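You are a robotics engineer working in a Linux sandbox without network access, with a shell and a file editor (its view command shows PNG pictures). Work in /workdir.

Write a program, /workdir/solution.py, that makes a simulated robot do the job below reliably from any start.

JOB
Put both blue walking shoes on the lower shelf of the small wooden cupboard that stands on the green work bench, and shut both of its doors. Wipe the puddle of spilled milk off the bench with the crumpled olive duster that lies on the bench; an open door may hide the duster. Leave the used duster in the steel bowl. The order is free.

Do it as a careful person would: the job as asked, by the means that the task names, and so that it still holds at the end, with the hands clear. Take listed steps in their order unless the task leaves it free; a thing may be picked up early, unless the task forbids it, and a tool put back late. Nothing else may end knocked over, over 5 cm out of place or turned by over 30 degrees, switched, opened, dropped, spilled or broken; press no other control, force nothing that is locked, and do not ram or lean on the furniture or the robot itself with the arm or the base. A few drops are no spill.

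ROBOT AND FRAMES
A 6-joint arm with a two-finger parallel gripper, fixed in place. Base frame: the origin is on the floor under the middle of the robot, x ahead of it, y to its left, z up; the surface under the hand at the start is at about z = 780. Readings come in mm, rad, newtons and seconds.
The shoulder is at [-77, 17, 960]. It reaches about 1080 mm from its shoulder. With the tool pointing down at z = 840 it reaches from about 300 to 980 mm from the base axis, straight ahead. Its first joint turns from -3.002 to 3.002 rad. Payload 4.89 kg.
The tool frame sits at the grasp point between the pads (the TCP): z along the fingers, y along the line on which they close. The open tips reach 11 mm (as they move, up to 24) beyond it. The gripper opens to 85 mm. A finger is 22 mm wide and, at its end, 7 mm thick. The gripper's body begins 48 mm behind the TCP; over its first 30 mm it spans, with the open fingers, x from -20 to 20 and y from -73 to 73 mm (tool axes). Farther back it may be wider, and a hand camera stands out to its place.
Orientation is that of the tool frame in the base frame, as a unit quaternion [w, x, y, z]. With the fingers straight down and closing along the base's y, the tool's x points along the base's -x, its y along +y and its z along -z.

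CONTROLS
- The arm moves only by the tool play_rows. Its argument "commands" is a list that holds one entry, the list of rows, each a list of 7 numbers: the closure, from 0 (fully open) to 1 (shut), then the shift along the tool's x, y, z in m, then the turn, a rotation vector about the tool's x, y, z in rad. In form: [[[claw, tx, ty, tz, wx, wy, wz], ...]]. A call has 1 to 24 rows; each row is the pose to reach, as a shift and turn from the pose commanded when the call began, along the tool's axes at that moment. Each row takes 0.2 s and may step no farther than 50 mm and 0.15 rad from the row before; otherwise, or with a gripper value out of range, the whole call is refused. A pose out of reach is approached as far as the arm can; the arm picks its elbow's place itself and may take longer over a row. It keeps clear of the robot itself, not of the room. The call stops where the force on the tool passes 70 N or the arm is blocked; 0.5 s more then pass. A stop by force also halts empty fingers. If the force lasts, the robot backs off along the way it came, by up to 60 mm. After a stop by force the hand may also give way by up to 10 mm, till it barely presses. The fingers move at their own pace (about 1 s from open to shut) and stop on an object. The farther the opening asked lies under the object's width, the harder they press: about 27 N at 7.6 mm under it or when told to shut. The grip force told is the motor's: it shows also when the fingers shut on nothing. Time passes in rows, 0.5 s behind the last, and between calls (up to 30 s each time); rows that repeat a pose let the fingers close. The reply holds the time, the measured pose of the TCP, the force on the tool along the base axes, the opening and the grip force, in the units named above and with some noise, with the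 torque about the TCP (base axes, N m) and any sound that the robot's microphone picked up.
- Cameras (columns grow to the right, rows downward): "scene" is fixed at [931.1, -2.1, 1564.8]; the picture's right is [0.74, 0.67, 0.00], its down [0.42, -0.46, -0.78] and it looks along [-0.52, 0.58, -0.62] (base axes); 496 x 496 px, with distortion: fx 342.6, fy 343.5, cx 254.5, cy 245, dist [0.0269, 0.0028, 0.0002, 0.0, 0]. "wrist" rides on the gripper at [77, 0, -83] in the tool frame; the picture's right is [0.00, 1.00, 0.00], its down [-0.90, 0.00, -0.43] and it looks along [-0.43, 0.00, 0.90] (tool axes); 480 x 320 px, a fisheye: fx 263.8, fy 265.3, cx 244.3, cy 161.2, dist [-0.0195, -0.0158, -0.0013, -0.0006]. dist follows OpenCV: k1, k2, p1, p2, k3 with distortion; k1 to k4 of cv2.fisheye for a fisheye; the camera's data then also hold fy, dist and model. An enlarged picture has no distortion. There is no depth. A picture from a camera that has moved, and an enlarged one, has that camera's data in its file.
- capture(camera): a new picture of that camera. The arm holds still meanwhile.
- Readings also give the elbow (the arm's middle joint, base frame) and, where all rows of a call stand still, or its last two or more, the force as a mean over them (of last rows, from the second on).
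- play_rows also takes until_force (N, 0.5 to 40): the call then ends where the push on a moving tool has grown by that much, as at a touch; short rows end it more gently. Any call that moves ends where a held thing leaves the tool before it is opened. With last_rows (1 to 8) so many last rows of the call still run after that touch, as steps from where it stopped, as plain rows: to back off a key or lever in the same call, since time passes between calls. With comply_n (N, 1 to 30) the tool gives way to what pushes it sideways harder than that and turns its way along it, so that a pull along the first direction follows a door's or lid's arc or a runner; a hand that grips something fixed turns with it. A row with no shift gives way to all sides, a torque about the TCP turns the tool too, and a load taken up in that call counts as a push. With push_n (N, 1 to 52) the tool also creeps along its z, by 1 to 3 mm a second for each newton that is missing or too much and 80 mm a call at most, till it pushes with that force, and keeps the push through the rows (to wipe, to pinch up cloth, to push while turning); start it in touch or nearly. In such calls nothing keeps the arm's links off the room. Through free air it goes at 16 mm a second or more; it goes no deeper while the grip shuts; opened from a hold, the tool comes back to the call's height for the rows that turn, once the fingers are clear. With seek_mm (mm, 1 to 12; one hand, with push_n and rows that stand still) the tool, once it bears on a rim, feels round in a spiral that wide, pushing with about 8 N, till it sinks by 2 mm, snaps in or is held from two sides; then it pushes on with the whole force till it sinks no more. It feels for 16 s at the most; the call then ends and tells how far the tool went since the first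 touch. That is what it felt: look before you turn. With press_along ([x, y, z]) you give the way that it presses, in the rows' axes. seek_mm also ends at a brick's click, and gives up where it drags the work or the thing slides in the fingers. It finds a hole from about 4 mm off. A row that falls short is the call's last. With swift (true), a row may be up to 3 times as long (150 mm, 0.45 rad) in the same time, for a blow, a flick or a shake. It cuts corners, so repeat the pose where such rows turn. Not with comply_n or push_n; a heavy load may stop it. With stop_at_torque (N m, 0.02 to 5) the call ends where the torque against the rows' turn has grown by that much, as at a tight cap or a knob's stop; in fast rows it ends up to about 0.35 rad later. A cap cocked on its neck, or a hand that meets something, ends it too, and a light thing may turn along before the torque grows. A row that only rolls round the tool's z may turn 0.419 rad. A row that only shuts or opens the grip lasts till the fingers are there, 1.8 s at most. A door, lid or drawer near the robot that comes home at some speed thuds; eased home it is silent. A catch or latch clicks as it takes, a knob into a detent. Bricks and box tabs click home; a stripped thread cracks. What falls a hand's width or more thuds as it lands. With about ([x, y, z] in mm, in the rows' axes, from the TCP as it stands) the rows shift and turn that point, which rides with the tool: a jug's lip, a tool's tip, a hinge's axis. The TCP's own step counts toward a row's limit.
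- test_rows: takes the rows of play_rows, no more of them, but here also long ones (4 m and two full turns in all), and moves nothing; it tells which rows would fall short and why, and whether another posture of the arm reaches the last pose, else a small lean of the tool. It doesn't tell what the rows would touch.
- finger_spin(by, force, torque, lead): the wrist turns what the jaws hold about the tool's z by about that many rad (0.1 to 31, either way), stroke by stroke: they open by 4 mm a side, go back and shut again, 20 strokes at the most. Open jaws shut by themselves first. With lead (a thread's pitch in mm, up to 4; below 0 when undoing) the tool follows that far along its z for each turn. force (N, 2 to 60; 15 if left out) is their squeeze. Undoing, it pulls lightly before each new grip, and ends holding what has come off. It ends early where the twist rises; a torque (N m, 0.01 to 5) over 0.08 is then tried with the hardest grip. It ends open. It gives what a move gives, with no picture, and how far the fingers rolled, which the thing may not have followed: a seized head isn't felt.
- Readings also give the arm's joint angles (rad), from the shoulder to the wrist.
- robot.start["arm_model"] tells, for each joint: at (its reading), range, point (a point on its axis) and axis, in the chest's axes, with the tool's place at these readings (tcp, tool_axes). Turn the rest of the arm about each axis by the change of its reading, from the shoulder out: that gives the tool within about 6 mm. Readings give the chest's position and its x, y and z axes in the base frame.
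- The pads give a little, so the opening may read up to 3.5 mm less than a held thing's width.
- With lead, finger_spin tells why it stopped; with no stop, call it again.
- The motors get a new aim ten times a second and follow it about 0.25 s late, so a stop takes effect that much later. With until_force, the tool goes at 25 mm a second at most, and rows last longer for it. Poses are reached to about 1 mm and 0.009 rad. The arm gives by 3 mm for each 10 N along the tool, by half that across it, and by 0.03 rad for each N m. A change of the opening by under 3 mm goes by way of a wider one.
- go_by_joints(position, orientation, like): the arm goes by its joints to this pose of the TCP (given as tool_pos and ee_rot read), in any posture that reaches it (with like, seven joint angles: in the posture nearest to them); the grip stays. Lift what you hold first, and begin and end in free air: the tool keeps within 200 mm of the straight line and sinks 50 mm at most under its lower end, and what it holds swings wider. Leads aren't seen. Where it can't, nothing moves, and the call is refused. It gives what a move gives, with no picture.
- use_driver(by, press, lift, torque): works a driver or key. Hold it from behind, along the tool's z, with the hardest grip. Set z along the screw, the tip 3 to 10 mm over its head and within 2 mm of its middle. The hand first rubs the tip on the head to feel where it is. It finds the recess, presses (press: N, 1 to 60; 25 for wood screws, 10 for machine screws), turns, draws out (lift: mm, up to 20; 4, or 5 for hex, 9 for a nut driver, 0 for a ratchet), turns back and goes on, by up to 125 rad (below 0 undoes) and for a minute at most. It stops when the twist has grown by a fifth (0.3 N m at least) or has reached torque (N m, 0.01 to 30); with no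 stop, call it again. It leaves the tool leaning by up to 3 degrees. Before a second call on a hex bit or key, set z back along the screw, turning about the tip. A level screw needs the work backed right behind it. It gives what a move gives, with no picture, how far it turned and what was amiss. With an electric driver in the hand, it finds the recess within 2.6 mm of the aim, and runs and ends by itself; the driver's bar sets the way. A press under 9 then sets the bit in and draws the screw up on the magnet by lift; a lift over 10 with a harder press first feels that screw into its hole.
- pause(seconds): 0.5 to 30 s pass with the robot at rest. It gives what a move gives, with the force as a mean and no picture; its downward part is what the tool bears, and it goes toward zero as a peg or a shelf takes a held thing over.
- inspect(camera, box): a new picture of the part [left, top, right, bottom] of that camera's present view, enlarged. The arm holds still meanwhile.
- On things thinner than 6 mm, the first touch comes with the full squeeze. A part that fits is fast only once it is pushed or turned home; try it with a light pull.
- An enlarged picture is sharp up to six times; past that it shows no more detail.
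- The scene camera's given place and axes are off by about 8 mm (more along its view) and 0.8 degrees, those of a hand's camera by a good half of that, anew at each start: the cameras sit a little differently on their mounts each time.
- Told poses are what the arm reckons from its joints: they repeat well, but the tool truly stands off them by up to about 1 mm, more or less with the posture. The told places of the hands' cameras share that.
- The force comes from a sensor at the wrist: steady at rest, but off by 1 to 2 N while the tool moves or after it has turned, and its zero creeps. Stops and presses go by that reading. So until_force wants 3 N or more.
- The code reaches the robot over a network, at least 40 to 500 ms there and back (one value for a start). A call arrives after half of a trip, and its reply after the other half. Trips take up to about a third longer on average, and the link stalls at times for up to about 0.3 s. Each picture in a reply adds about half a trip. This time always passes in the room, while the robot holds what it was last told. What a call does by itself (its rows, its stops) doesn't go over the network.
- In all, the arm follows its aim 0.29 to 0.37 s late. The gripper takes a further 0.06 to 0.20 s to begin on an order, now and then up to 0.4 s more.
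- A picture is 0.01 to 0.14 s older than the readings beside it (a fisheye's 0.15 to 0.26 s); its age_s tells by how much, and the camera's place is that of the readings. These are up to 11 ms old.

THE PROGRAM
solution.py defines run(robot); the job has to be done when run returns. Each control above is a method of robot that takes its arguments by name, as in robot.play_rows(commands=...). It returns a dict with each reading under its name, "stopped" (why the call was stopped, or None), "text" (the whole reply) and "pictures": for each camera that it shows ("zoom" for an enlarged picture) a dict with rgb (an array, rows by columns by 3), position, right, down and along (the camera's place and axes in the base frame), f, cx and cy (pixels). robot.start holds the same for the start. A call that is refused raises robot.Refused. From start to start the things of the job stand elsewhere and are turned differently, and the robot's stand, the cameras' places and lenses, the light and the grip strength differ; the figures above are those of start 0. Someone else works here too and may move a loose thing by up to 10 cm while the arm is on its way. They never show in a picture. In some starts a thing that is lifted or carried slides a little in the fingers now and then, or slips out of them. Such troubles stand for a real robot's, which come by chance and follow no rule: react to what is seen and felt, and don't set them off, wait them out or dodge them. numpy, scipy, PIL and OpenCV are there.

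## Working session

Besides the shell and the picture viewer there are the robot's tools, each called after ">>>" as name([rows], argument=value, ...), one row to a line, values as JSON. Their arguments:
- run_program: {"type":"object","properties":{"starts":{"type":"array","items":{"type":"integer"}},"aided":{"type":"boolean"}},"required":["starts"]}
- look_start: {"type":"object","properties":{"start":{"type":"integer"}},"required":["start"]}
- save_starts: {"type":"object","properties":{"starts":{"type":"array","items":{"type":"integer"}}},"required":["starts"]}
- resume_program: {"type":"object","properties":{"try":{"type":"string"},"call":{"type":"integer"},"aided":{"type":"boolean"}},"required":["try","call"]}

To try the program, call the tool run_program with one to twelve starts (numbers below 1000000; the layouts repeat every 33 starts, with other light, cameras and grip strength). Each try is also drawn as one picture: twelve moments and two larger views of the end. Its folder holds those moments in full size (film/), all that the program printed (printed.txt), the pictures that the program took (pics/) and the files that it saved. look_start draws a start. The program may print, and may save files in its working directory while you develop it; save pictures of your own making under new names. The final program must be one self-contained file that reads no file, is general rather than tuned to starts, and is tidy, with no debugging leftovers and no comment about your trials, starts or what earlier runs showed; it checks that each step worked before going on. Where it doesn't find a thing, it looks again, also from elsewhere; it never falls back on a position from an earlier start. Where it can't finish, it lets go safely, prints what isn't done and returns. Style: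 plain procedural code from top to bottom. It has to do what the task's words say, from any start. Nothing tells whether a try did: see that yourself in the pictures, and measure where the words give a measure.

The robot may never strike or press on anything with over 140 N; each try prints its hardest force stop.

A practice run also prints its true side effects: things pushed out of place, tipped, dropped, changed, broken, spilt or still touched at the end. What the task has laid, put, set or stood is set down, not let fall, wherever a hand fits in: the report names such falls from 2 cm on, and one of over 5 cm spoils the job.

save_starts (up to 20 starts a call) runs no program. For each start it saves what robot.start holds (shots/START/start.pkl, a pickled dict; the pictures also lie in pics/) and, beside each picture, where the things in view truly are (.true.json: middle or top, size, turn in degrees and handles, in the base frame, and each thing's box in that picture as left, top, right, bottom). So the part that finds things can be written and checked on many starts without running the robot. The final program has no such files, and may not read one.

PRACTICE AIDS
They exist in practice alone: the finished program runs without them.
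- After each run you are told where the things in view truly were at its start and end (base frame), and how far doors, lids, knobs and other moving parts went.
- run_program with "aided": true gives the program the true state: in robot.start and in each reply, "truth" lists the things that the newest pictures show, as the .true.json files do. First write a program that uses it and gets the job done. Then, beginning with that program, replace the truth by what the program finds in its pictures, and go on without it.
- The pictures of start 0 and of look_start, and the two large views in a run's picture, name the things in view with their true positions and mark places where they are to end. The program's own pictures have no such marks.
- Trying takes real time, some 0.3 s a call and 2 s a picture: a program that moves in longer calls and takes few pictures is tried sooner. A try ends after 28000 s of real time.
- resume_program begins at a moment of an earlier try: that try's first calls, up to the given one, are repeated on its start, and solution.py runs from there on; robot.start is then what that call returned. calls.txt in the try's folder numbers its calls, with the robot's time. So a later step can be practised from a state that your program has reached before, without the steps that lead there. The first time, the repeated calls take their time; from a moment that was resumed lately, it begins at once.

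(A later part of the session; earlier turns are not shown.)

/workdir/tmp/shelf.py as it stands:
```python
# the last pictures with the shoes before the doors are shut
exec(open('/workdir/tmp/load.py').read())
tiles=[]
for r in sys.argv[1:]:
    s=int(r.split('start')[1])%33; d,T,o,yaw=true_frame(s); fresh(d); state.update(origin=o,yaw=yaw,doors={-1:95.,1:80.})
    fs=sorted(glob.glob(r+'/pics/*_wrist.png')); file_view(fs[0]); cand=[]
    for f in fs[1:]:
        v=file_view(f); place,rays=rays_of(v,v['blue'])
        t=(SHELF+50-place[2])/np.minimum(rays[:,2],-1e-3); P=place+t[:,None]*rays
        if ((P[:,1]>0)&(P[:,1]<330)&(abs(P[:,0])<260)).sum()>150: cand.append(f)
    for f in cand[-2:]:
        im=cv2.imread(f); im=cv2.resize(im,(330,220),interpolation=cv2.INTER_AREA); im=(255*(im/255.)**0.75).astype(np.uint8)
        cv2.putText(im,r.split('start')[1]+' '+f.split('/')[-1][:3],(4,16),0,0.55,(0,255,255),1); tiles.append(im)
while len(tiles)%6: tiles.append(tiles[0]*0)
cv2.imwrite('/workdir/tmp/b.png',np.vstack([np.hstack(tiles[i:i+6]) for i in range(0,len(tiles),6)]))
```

View /workdir/tmp/b.png

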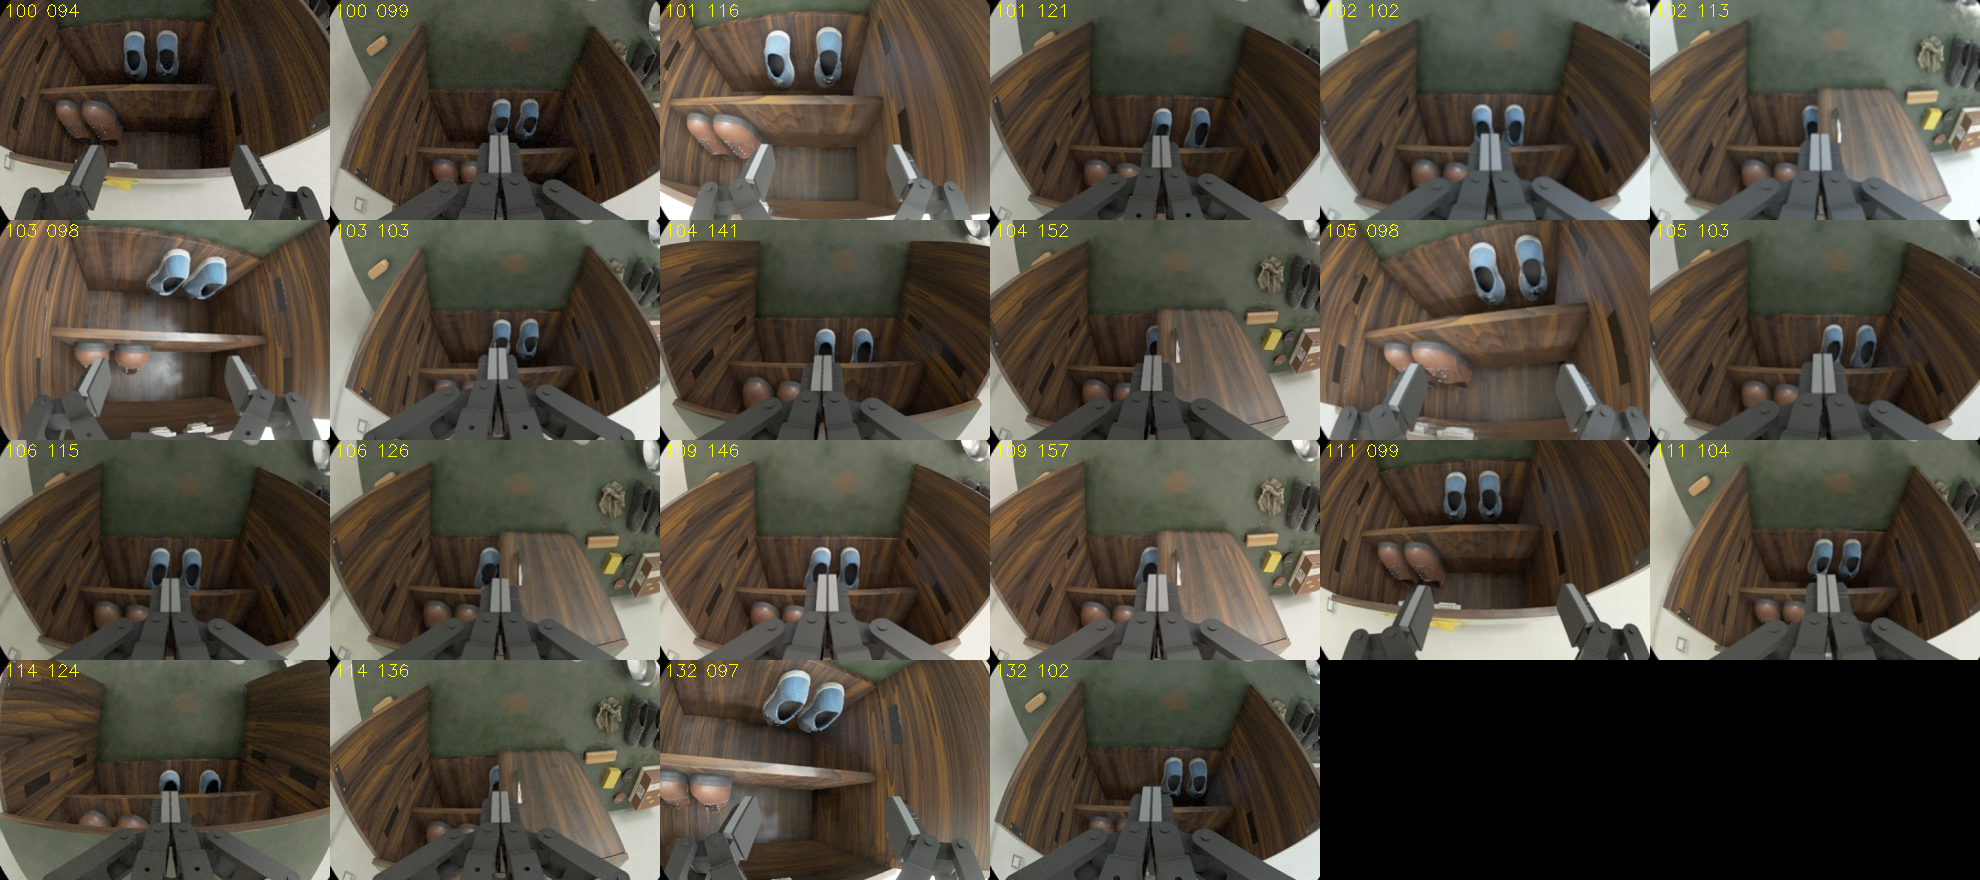

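>>> run_program(starts=[107,108,110,112,113,115,116,117,118,119,120,162])

```text
start 107: the program ran to its end; ended at 442 s after 165 calls; force stops 0; side effects: none; picture: runs/019_start107/film.png
truly, at the start (base frame, mm): walking shoe middle [577.0, 265.0, 819.0], turned 135.0 degrees; walking shoe middle [521.0, 120.0, 819.0], turned -31.0 degrees; left small cupboard door middle [419.0, 704.0, 1002.0], turned to 95.0 degrees (shut 0.0, open 112.0); right small cupboard door middle [794.0, 331.0, 1002.0], turned to 80.0 degrees (shut 0.0, open 112.0); olive duster middle [298.0, 771.0, 793.0], its own corners [[298.0, 858.0, 781.0], [230.0, 759.0, 782.0], [279.0, 709.0, 782.0], [369.0, 791.0, 782.0]], 36% lying open; steel water bowl middle [112.0, 636.0, 813.0], turned -130.0 degrees
truly, at the end (base frame, mm): left small cupboard door middle [611.0, 695.0, 1002.0], turned to -0.0 degrees (shut 0.0, open 112.0); right small cupboard door middle [808.0, 498.0, 1002.0], turned to -0.0 degrees (shut 0.0, open 112.0); olive duster middle [107.0, 638.0, 804.0], its own corners [[119.0, 670.0, 789.0], [112.0, 584.0, 794.0], [115.0, 593.0, 789.0], [117.0, 675.0, 788.0]], 26% lying open; steel water bowl middle [112.0, 636.0, 813.0], turned -130.0 degrees; school shoe middle [209.0, 881.0, 815.0], turned 49.0 degrees; dark shoe brush middle [424.0, 891.0, 799.0], turned -39.0 degrees; school shoe middle [130.0, 957.0, 815.0], turned 49.0 degrees
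truly, parts that move: left small cupboard door turns from 0 (shut) to 112 (open) degrees: 95 at the start, -0 to 95 on the way, -0 at the end; right small cupboard door turns from 0 (shut) to 112 (open) degrees: 80 at the start, 0 to 80 on the way, -0 at the end; surface cleaner bottle trigger turns from 0 (shut) to 20 (open) degrees: -0 at the start, -0 to -0 on the way, -0 at the end

start 108: the program ran to its end; ended at 428 s after 185 calls; force stops 0; side effects: none; picture: runs/019_start108/film.png
truly, at the start (base frame, mm): walking shoe middle [750.0, 43.0, 819.0], turned 151.0 degrees; small cupboard lower shelf top [1125.0, -80.0, 798.0], turned -90.0 degrees; walking shoe middle [486.0, -326.0, 819.0], turned -53.0 degrees; left small cupboard door middle [794.0, 201.0, 1002.0], turned to 95.0 degrees (shut 0.0, open 112.0); right small cupboard door middle [795.0, -328.0, 1002.0], turned to 80.0 degrees (shut 0.0, open 112.0); olive duster middle [756.0, 334.0, 793.0], its own corners [[818.0, 396.0, 781.0], [699.0, 375.0, 782.0], [699.0, 304.0, 782.0], [820.0, 298.0, 782.0]], 36% lying open; steel water bowl middle [490.0, 384.0, 813.0], turned -26.0 degrees
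truly, at the end (base frame, mm): left small cupboard door middle [924.0, 59.0, 1002.0], turned to -0.0 degrees (shut 0.0, open 112.0); right small cupboard door middle [924.0, -219.0, 1002.0], turned to -0.0 degrees (shut 0.0, open 112.0); olive duster middle [488.0, 376.0, 807.0], its own corners [[501.0, 399.0, 788.0], [464.0, 345.0, 789.0], [477.0, 349.0, 788.0], [507.0, 411.0, 789.0]], 22% lying open; steel water bowl middle [490.0, 384.0, 813.0], turned -26.0 degrees; school shoe middle [771.0, 475.0, 815.0], turned 4.0 degrees; school shoe middle [769.0, 585.0, 815.0], turned 4.0 degrees
truly, parts that move: left small cupboard door turns from 0 (shut) to 112 (open) degrees: 95 at the start, -0 to 95 on the way, -0 at the end; right small cupboard door turns from 0 (shut) to 112 (open) degrees: 80 at the start, 0 to 80 on the way, -0 at the end; right bench drawer slides from 0 (shut) to 330 (open) mm: 0 at the start, 0 to 0 on the way, 0 at the end; middle bench drawer slides from 0 (shut) to 330 (open) mm: 0 at the start, 0 to 0 on the way, 0 at the end; surface cleaner bottle trigger turns from 0 (shut) to 20 (open) degrees: -0 at the start, -0 to -0 on the way, -0 at the end; left bench drawer slides from 0 (shut) to 330 (open) mm: 0 at the start, 0 to 0 on the way, 0 at the end

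start 110: the program ran to its end; ended at 372 s after 149 calls; force stops 0; side effects: none; picture: runs/019_start110/film.png
truly, at the start (base frame, mm): walking shoe middle [398.0, 626.0, 819.0], turned 73.0 degrees; small cupboard lower shelf top [781.0, 739.0, 798.0], turned -45.0 degrees; walking shoe middle [490.0, 331.0, 819.0], turned 114.0 degrees; left small cupboard door middle [348.0, 704.0, 1002.0], turned to 95.0 degrees (shut 0.0, open 112.0); right small cupboard door middle [723.0, 331.0, 1002.0], turned to 80.0 degrees (shut 0.0, open 112.0); olive duster middle [228.0, 771.0, 793.0], its own corners [[228.0, 858.0, 781.0], [159.0, 759.0, 782.0], [208.0, 709.0, 782.0], [298.0, 791.0, 782.0]], 36% lying open; steel water bowl middle [42.0, 653.0, 813.0], turned -32.0 degrees
truly, at the end (base frame, mm): left small cupboard door middle [541.0, 695.0, 1002.0], turned to -0.0 degrees (shut 0.0, open 112.0); right small cupboard door middle [737.0, 498.0, 1002.0], turned to -0.0 degrees (shut 0.0, open 112.0); olive duster middle [35.0, 656.0, 805.0], its own corners [[36.0, 657.0, 791.0], [39.0, 606.0, 789.0], [37.0, 649.0, 788.0], [45.0, 698.0, 793.0]], 22% lying open; steel water bowl middle [42.0, 653.0, 813.0], turned -32.0 degrees; school shoe middle [138.0, 881.0, 815.0], turned 49.0 degrees; dark shoe brush middle [354.0, 891.0, 799.0], turned -39.0 degrees; school shoe middle [60.0, 957.0, 815.0], turned 49.0 degrees
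truly, parts that move: left small cupboard door turns from 0 (shut) to 112 (open) degrees: 95 at the start, -0 to 95 on the way, -0 at the end; right small cupboard door turns from 0 (shut) to 112 (open) degrees: 80 at the start, 0 to 80 on the way, -0 at the end; middle bench drawer slides from 0 (shut) to 330 (open) mm: 0 at the start, 0 to 0 on the way, 0 at the end; right bench drawer slides from 0 (shut) to 330 (open) mm: 0 at the start, 0 to 0 on the way, 0 at the end; surface cleaner bottle trigger turns from 0 (shut) to 20 (open) degrees: -0 at the start, -0 to -0 on the way, -0 at the end

start 112: the program ran to its end; ended at 443 s after 187 calls; force stops 0; side effects: none; picture: runs/019_start112/film.png
truly, at the start (base frame, mm): walking shoe middle [489.0, -620.0, 819.0], turned -33.0 degrees; small cupboard lower shelf top [668.0, -923.0, 798.0], turned -135.0 degrees; walking shoe middle [177.0, -473.0, 819.0], turned 16.0 degrees; left small cupboard door middle [633.0, -489.0, 1002.0], turned to 95.0 degrees (shut 0.0, open 112.0); right small cupboard door middle [260.0, -864.0, 1002.0], turned to 80.0 degrees (shut 0.0, open 112.0); olive duster middle [700.0, -369.0, 793.0], its own corners [[788.0, -369.0, 781.0], [689.0, -300.0, 782.0], [639.0, -349.0, 782.0], [720.0, -439.0, 782.0]], 36% lying open; steel water bowl middle [625.0, -51.0, 813.0], turned 106.0 degrees
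truly, at the end (base frame, mm): left small cupboard door middle [624.0, -682.0, 1002.0], turned to -0.0 degrees (shut 0.0, open 112.0); right small cupboard door middle [428.0, -879.0, 1002.0], turned to -0.0 degrees (shut 0.0, open 112.0); olive duster middle [621.0, -50.0, 805.0], its own corners [[649.0, -52.0, 788.0], [581.0, -50.0, 792.0], [607.0, -80.0, 793.0], [679.0, -46.0, 796.0]], 21% lying open; steel water bowl middle [625.0, -51.0, 813.0], turned 106.0 degrees; school shoe middle [887.0, -201.0, 815.0], turned -41.0 degrees; school shoe middle [810.0, -280.0, 815.0], turned -41.0 degrees; flat sandal middle [998.0, -96.0, 807.0], turned -57.0 degrees
truly, parts that move: left small cupboard door turns from 0 (shut) to 112 (open) degrees: 95 at the start, -0 to 95 on the way, -0 at the end; right small cupboard door turns from 0 (shut) to 112 (open) degrees: 80 at the start, 0 to 80 on the way, -0 at the end; middle bench drawer slides from 0 (shut) to 330 (open) mm: 0 at the start, 0 to 0 on the way, 0 at the end; right bench drawer slides from 0 (shut) to 330 (open) mm: 0 at the start, 0 to 0 on the way, 0 at the end; surface cleaner bottle trigger turns from 0 (shut) to 20 (open) degrees: -0 at the start, -0 to -0 on the way, -0 at the end; left bench drawer slides from 0 (shut) to 330 (open) mm: 0 at the start, 0 to 0 on the way, 0 at the end

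start 113: the program ran to its end; ended at 415 s after 165 calls; force stops 0; side effects: none; picture: runs/019_start113/film.png
truly, at the start (base frame, mm): walking shoe middle [527.0, -33.0, 819.0], turned 7.0 degrees; walking shoe middle [596.0, -282.0, 819.0], turned 25.0 degrees; left small cupboard door middle [794.0, 151.0, 1002.0], turned to 95.0 degrees (shut 0.0, open 112.0); right small cupboard door middle [795.0, -378.0, 1002.0], turned to 80.0 degrees (shut 0.0, open 112.0); olive duster middle [756.0, 284.0, 793.0], its own corners [[818.0, 346.0, 781.0], [699.0, 325.0, 782.0], [699.0, 254.0, 782.0], [820.0, 248.0, 782.0]], 36% lying open; steel water bowl middle [548.0, 497.0, 813.0], turned 176.0 degrees
truly, at the end (base frame, mm): left small cupboard door middle [924.0, 9.0, 1002.0], turned to -0.0 degrees (shut 0.0, open 112.0); right small cupboard door middle [924.0, -269.0, 1002.0], turned to -0.0 degrees (shut 0.0, open 112.0); olive duster middle [547.0, 484.0, 804.0], its own corners [[574.0, 468.0, 793.0], [522.0, 480.0, 794.0], [542.0, 469.0, 791.0], [577.0, 514.0, 788.0]], 22% lying open; steel water bowl middle [548.0, 497.0, 813.0], turned 176.0 degrees; school shoe middle [771.0, 425.0, 815.0], turned 4.0 degrees; school shoe middle [769.0, 535.0, 815.0], turned 4.0 degrees; dark shoe brush middle [930.0, 280.0, 799.0], turned -84.0 degrees; flat sandal middle [774.0, 687.0, 807.0], turned -12.0 degrees
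truly, parts that move: left small cupboard door turns from 0 (shut) to 112 (open) degrees: 95 at the start, -0 to 95 on the way, -0 at the end; right small cupboard door turns from 0 (shut) to 112 (open) degrees: 80 at the start, 0 to 80 on the way, -0 at the end; middle bench drawer slides from 0 (shut) to 330 (open) mm: 0 at the start, 0 to 0 on the way, 0 at the end; right bench drawer slides from 0 (shut) to 330 (open) mm: 0 at the start, 0 to 0 on the way, 0 at the end; surface cleaner bottle trigger turns from 0 (shut) to 20 (open) degrees: -0 at the start, -0 to -0 on the way, -0 at the end

start 115: the program ran to its end; ended at 443 s after 179 calls; force stops 0; side effects: none; picture: runs/019_start115/film.png
truly, at the start (base frame, mm): walking shoe middle [384.0, 96.0, 819.0], turned 166.0 degrees; small cupboard lower shelf top [1025.0, 20.0, 798.0], turned -90.0 degrees; walking shoe middle [561.0, -43.0, 819.0], turned 178.0 degrees; left small cupboard door middle [694.0, 302.0, 1002.0], turned to 95.0 degrees (shut 0.0, open 112.0); right small cupboard door middle [695.0, -228.0, 1002.0], turned to 80.0 degrees (shut 0.0, open 112.0); olive duster middle [656.0, 434.0, 793.0], its own corners [[718.0, 496.0, 781.0], [600.0, 475.0, 782.0], [599.0, 404.0, 782.0], [720.0, 398.0, 782.0]], 36% lying open; steel water bowl middle [427.0, 444.0, 813.0], turned -151.0 degrees
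truly, at the end (base frame, mm): left small cupboard door middle [824.0, 159.0, 1002.0], turned to -0.0 degrees (shut 0.0, open 112.0); right small cupboard door middle [824.0, -119.0, 1002.0], turned to -0.0 degrees (shut 0.0, open 112.0); olive duster middle [434.0, 435.0, 805.0], its own corners [[436.0, 481.0, 791.0], [433.0, 436.0, 791.0], [416.0, 391.0, 799.0], [468.0, 461.0, 789.0]], 20% lying open; steel water bowl middle [427.0, 444.0, 813.0], turned -151.0 degrees; school shoe middle [671.0, 575.0, 815.0], turned 4.0 degrees; school shoe middle [669.0, 685.0, 815.0], turned 4.0 degrees
truly, parts that move: left small cupboard door turns from 0 (shut) to 112 (open) degrees: 95 at the start, -0 to 95 on the way, -0 at the end; right small cupboard door turns from 0 (shut) to 112 (open) degrees: 80 at the start, 0 to 80 on the way, -0 at the end; right bench drawer slides from 0 (shut) to 330 (open) mm: 0 at the start, 0 to 0 on the way, 0 at the end; middle bench drawer slides from 0 (shut) to 330 (open) mm: 0 at the start, 0 to 0 on the way, 0 at the end; surface cleaner bottle trigger turns from 0 (shut) to 20 (open) degrees: -0 at the start, -0 to -0 on the way, -0 at the end

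start 116: the program ran to its end; ended at 401 s after 152 calls; force stops 0; side effects: none; picture: runs/019_start116/film.png
truly, at the start (base frame, mm): walking shoe middle [433.0, 402.0, 819.0], turned -159.0 degrees; small cupboard lower shelf top [852.0, 739.0, 798.0], turned -45.0 degrees; walking shoe middle [556.0, 132.0, 819.0], turned -84.0 degrees; left small cupboard door middle [419.0, 704.0, 1002.0], turned to 95.0 degrees (shut 0.0, open 112.0); right small cupboard door middle [794.0, 331.0, 1002.0], turned to 80.0 degrees (shut 0.0, open 112.0); olive duster middle [298.0, 771.0, 793.0], its own corners [[298.0, 858.0, 781.0], [230.0, 759.0, 782.0], [279.0, 709.0, 782.0], [369.0, 791.0, 782.0]], 36% lying open; steel water bowl middle [43.0, 674.0, 813.0], turned -91.0 degrees
truly, at the end (base frame, mm): left small cupboard door middle [611.0, 695.0, 1002.0], turned to -0.0 degrees (shut 0.0, open 112.0); right small cupboard door middle [808.0, 498.0, 1002.0], turned to -0.0 degrees (shut 0.0, open 112.0); olive duster middle [49.0, 671.0, 803.0], its own corners [[76.0, 699.0, 794.0], [5.0, 627.0, 801.0], [87.0, 662.0, 788.0], [62.0, 711.0, 797.0]], 21% lying open; steel water bowl middle [43.0, 674.0, 813.0], turned -91.0 degrees; school shoe middle [209.0, 881.0, 815.0], turned 49.0 degrees; school shoe middle [130.0, 957.0, 815.0], turned 49.0 degrees; dark shoe brush middle [424.0, 891.0, 799.0], turned -39.0 degrees
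truly, parts that move: left small cupboard door turns from 0 (shut) to 112 (open) degrees: 95 at the start, -0 to 95 on the way, -0 at the end; right small cupboard door turns from 0 (shut) to 112 (open) degrees: 80 at the start, 0 to 80 on the way, -0 at the end; right bench drawer slides from 0 (shut) to 330 (open) mm: 0 at the start, 0 to 0 on the way, 0 at the end; middle bench drawer slides from 0 (shut) to 330 (open) mm: 0 at the start, 0 to 0 on the way, 0 at the end; surface cleaner bottle trigger turns from 0 (shut) to 20 (open) degrees: -0 at the start, -0 to -0 on the way, -0 at the end

start 117: the program ran to its end; ended at 392 s after 147 calls; force stops 0; side effects: none; picture: runs/019_start117/film.png
truly, at the start (base frame, mm): walking shoe middle [403.0, -262.0, 819.0], turned -45.0 degrees; small cupboard lower shelf top [739.0, -710.0, 798.0], turned -135.0 degrees; walking shoe middle [253.0, -348.0, 819.0], turned 167.0 degrees; left small cupboard door middle [704.0, -277.0, 1002.0], turned to 95.0 degrees (shut 0.0, open 112.0); right small cupboard door middle [331.0, -652.0, 1002.0], turned to 80.0 degrees (shut 0.0, open 112.0); olive duster middle [771.0, -157.0, 793.0], its own corners [[858.0, -157.0, 781.0], [760.0, -88.0, 782.0], [709.0, -137.0, 782.0], [791.0, -227.0, 782.0]], 36% lying open; steel water bowl middle [662.0, 120.0, 813.0], turned -22.0 degrees
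truly, at the end (base frame, mm): left small cupboard door middle [695.0, -470.0, 1002.0], turned to -0.0 degrees (shut 0.0, open 112.0); right small cupboard door middle [498.0, -667.0, 1002.0], turned to -0.0 degrees (shut 0.0, open 112.0); olive duster middle [656.0, 112.0, 803.0], its own corners [[681.0, 107.0, 788.0], [628.0, 132.0, 788.0], [659.0, 136.0, 796.0], [713.0, 84.0, 802.0]], 19% lying open; steel water bowl middle [662.0, 120.0, 813.0], turned -22.0 degrees; school shoe middle [881.0, -67.0, 815.0], turned -41.0 degrees; school shoe middle [957.0, 11.0, 815.0], turned -41.0 degrees; dark shoe brush middle [891.0, -283.0, 799.0], turned -129.0 degrees; flat sandal middle [1068.0, 116.0, 807.0], turned -57.0 degrees
truly, parts that move: left small cupboard door turns from 0 (shut) to 112 (open) degrees: 95 at the start, -0 to 95 on the way, -0 at the end; right small cupboard door turns from 0 (shut) to 112 (open) degrees: 80 at the start, -0 to 80 on the way, -0 at the end; middle bench drawer slides from 0 (shut) to 330 (open) mm: 0 at the start, 0 to 0 on the way, 0 at the end; right bench drawer slides from 0 (shut) to 330 (open) mm: 0 at the start, 0 to 0 on the way, 0 at the end; surface cleaner bottle trigger turns from 0 (shut) to 20 (open) degrees: -0 at the start, -0 to -0 on the way, -0 at the end

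start 118: the program ran to its end; ended at 482 s after 179 calls; force stops 0; side effects: none; picture: runs/019_start118/film.png
truly, at the start (base frame, mm): walking shoe middle [473.0, 464.0, 819.0], turned 70.0 degrees; walking shoe middle [613.0, 183.0, 819.0], turned -104.0 degrees; left small cupboard door middle [419.0, 704.0, 1002.0], turned to 95.0 degrees (shut 0.0, open 112.0); right small cupboard door middle [794.0, 331.0, 1002.0], turned to 80.0 degrees (shut 0.0, open 112.0); olive duster middle [298.0, 771.0, 793.0], its own corners [[298.0, 858.0, 781.0], [230.0, 759.0, 782.0], [279.0, 709.0, 782.0], [369.0, 791.0, 782.0]], 36% lying open; steel water bowl middle [80.0, 667.0, 813.0], turned -133.0 degrees
truly, at the end (base frame, mm): left small cupboard door middle [611.0, 695.0, 1002.0], turned to -0.0 degrees (shut 0.0, open 112.0); right small cupboard door middle [808.0, 498.0, 1002.0], turned to -0.0 degrees (shut 0.0, open 112.0); olive duster middle [82.0, 663.0, 804.0], its own corners [[88.0, 700.0, 791.0], [77.0, 615.0, 793.0], [114.0, 639.0, 798.0], [64.0, 713.0, 791.0]], 22% lying open; steel water bowl middle [80.0, 667.0, 813.0], turned -133.0 degrees; school shoe middle [209.0, 881.0, 815.0], turned 49.0 degrees
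truly, parts that move: left small cupboard door turns from 0 (shut) to 112 (open) degrees: 95 at the start, -0 to 95 on the way, -0 at the end; right small cupboard door turns from 0 (shut) to 112 (open) degrees: 80 at the start, 0 to 80 on the way, -0 at the end; surface cleaner bottle trigger turns from 0 (shut) to 20 (open) degrees: -0 at the start, -0 to -0 on the way, -0 at the end

start 119: the program ran to its end; ended at 444 s after 180 calls; force stops 0; side effects: none; picture: runs/019_start119/film.png
truly, at the start (base frame, mm): walking shoe middle [270.0, -404.0, 819.0], turned 128.0 degrees; walking shoe middle [311.0, -668.0, 819.0], turned -53.0 degrees; left small cupboard door middle [633.0, -489.0, 1002.0], turned to 95.0 degrees (shut 0.0, open 112.0); right small cupboard door middle [260.0, -864.0, 1002.0], turned to 80.0 degrees (shut 0.0, open 112.0); olive duster middle [700.0, -369.0, 793.0], its own corners [[788.0, -369.0, 781.0], [689.0, -300.0, 782.0], [639.0, -349.0, 782.0], [720.0, -439.0, 782.0]], 36% lying open; steel water bowl middle [489.0, -189.0, 813.0], turned -130.0 degrees
truly, at the end (base frame, mm): left small cupboard door middle [624.0, -682.0, 1002.0], turned to -0.0 degrees (shut 0.0, open 112.0); right small cupboard door middle [428.0, -879.0, 1002.0], turned to -0.0 degrees (shut 0.0, open 112.0); olive duster middle [494.0, -186.0, 805.0], its own corners [[444.0, -183.0, 788.0], [522.0, -188.0, 788.0], [538.0, -152.0, 803.0], [467.0, -157.0, 788.0]], 22% lying open; steel water bowl middle [489.0, -189.0, 813.0], turned -130.0 degrees
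truly, parts that move: left small cupboard door turns from 0 (shut) to 112 (open) degrees: 95 at the start, -0 to 95 on the way, -0 at the end; right small cupboard door turns from 0 (shut) to 112 (open) degrees: 80 at the start, 0 to 80 on the way, -0 at the end; right bench drawer slides from 0 (shut) to 330 (open) mm: 0 at the start, 0 to 0 on the way, 0 at the end; middle bench drawer slides from 0 (shut) to 330 (open) mm: 0 at the start, 0 to 0 on the way, 0 at the end

start 120: the program ran to its end; ended at 420 s after 168 calls; force stops 0; side effects: none; picture: runs/019_start120/film.png
truly, at the start (base frame, mm): walking shoe middle [442.0, 289.0, 819.0], turned -152.0 degrees; small cupboard lower shelf top [852.0, 598.0, 798.0], turned -45.0 degrees; walking shoe middle [501.0, 73.0, 819.0], turned 40.0 degrees; left small cupboard door middle [419.0, 562.0, 1002.0], turned to 95.0 degrees (shut 0.0, open 112.0); right small cupboard door middle [794.0, 189.0, 1002.0], turned to 80.0 degrees (shut 0.0, open 112.0); olive duster middle [298.0, 630.0, 793.0], its own corners [[298.0, 717.0, 781.0], [230.0, 618.0, 782.0], [279.0, 568.0, 782.0], [369.0, 649.0, 782.0]], 36% lying open; steel water bowl middle [-11.0, 583.0, 813.0], turned -97.0 degrees
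truly, at the end (base frame, mm): left small cupboard door middle [611.0, 553.0, 1002.0], turned to -0.0 degrees (shut 0.0, open 112.0); right small cupboard door middle [808.0, 357.0, 1002.0], turned to -0.0 degrees (shut 0.0, open 112.0); olive duster middle [-7.0, 584.0, 803.0], its own corners [[-27.0, 598.0, 790.0], [24.0, 548.0, 792.0], [25.0, 554.0, 789.0], [-16.0, 614.0, 790.0]], 25% lying open; steel water bowl middle [-11.0, 583.0, 813.0], turned -97.0 degrees; school shoe middle [130.0, 816.0, 815.0], turned 49.0 degrees; school shoe middle [209.0, 740.0, 815.0], turned 49.0 degrees
truly, parts that move: left small cupboard door turns from 0 (shut) to 112 (open) degrees: 95 at the start, -0 to 95 on the way, -0 at the end; right small cupboard door turns from 0 (shut) to 112 (open) degrees: 80 at the start, 0 to 80 on the way, -0 at the end; right bench drawer slides from 0 (shut) to 330 (open) mm: 0 at the start, 0 to 0 on the way, 0 at the end; surface cleaner bottle trigger turns from 0 (shut) to 20 (open) degrees: -0 at the start, -0 to -0 on the way, -0 at the end

start 162: the program ran to its end; ended at 385 s after 150 calls; force stops 0; side effects: none; picture: runs/019_start162/film.png
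truly, at the start (base frame, mm): walking shoe middle [558.0, 164.0, 819.0], turned 74.0 degrees; walking shoe middle [451.0, -114.0, 819.0], turned -24.0 degrees; left small cupboard door middle [594.0, 302.0, 1002.0], turned to 95.0 degrees (shut 0.0, open 112.0); right small cupboard door middle [595.0, -227.0, 1002.0], turned to 80.0 degrees (shut 0.0, open 112.0); olive duster middle [556.0, 434.0, 793.0], its own corners [[618.0, 496.0, 781.0], [499.0, 475.0, 782.0], [499.0, 405.0, 782.0], [620.0, 399.0, 782.0]], 36% lying open; steel water bowl middle [284.0, 570.0, 813.0], turned 13.0 degrees
truly, at the end (base frame, mm): left small cupboard door middle [724.0, 159.0, 1002.0], turned to -0.0 degrees (shut 0.0, open 112.0); right small cupboard door middle [724.0, -119.0, 1002.0], turned to -0.0 degrees (shut 0.0, open 112.0); olive duster middle [280.0, 572.0, 803.0], its own corners [[294.0, 591.0, 788.0], [274.0, 551.0, 788.0], [270.0, 580.0, 789.0], [319.0, 604.0, 790.0]], 20% lying open; steel water bowl middle [284.0, 570.0, 813.0], turned 13.0 degrees; school shoe middle [571.0, 575.0, 815.0], turned 4.0 degrees; school shoe middle [569.0, 685.0, 815.0], turned 4.0 degrees; flat sandal middle [574.0, 837.0, 807.0], turned -12.0 degrees
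truly, parts that move: left small cupboard door turns from 0 (shut) to 112 (open) degrees: 95 at the start, -0 to 95 on the way, -0 at the end; right small cupboard door turns from 0 (shut) to 112 (open) degrees: 80 at the start, -0 to 80 on the way, -0 at the end; right bench drawer slides from 0 (shut) to 330 (open) mm: 0 at the start, 0 to 0 on the way, 0 at the end; middle bench drawer slides from 0 (shut) to 330 (open) mm: 0 at the start, 0 to 0 on the way, 0 at the end; surface cleaner bottle trigger turns from 0 (shut) to 20 (open) degrees: -0 at the start, -0 to -0 on the way, -0 at the end; left bench drawer slides from 0 (shut) to 330 (open) mm: 0 at the start, 0 to 0 on the way, 0 at the end
```

```bash
cd /workdir; cmp solution.py runs/019_start107/solution.py && echo same; for r in runs/019_start*; do echo $r $(cat $r/printed.txt | wc -c) ; done; python3 tmp/bench.py runs/019_start*; python3 tmp/shelf.py runs/019_start*
```

```text
same
runs/019_start107 0
runs/019_start108 0
runs/019_start110 0
runs/019_start112 0
runs/019_start113 0
runs/019_start115 0
runs/019_start116 0
runs/019_start117 0
runs/019_start118 0
runs/019_start119 0
runs/019_start120 0
runs/019_start162 0
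```

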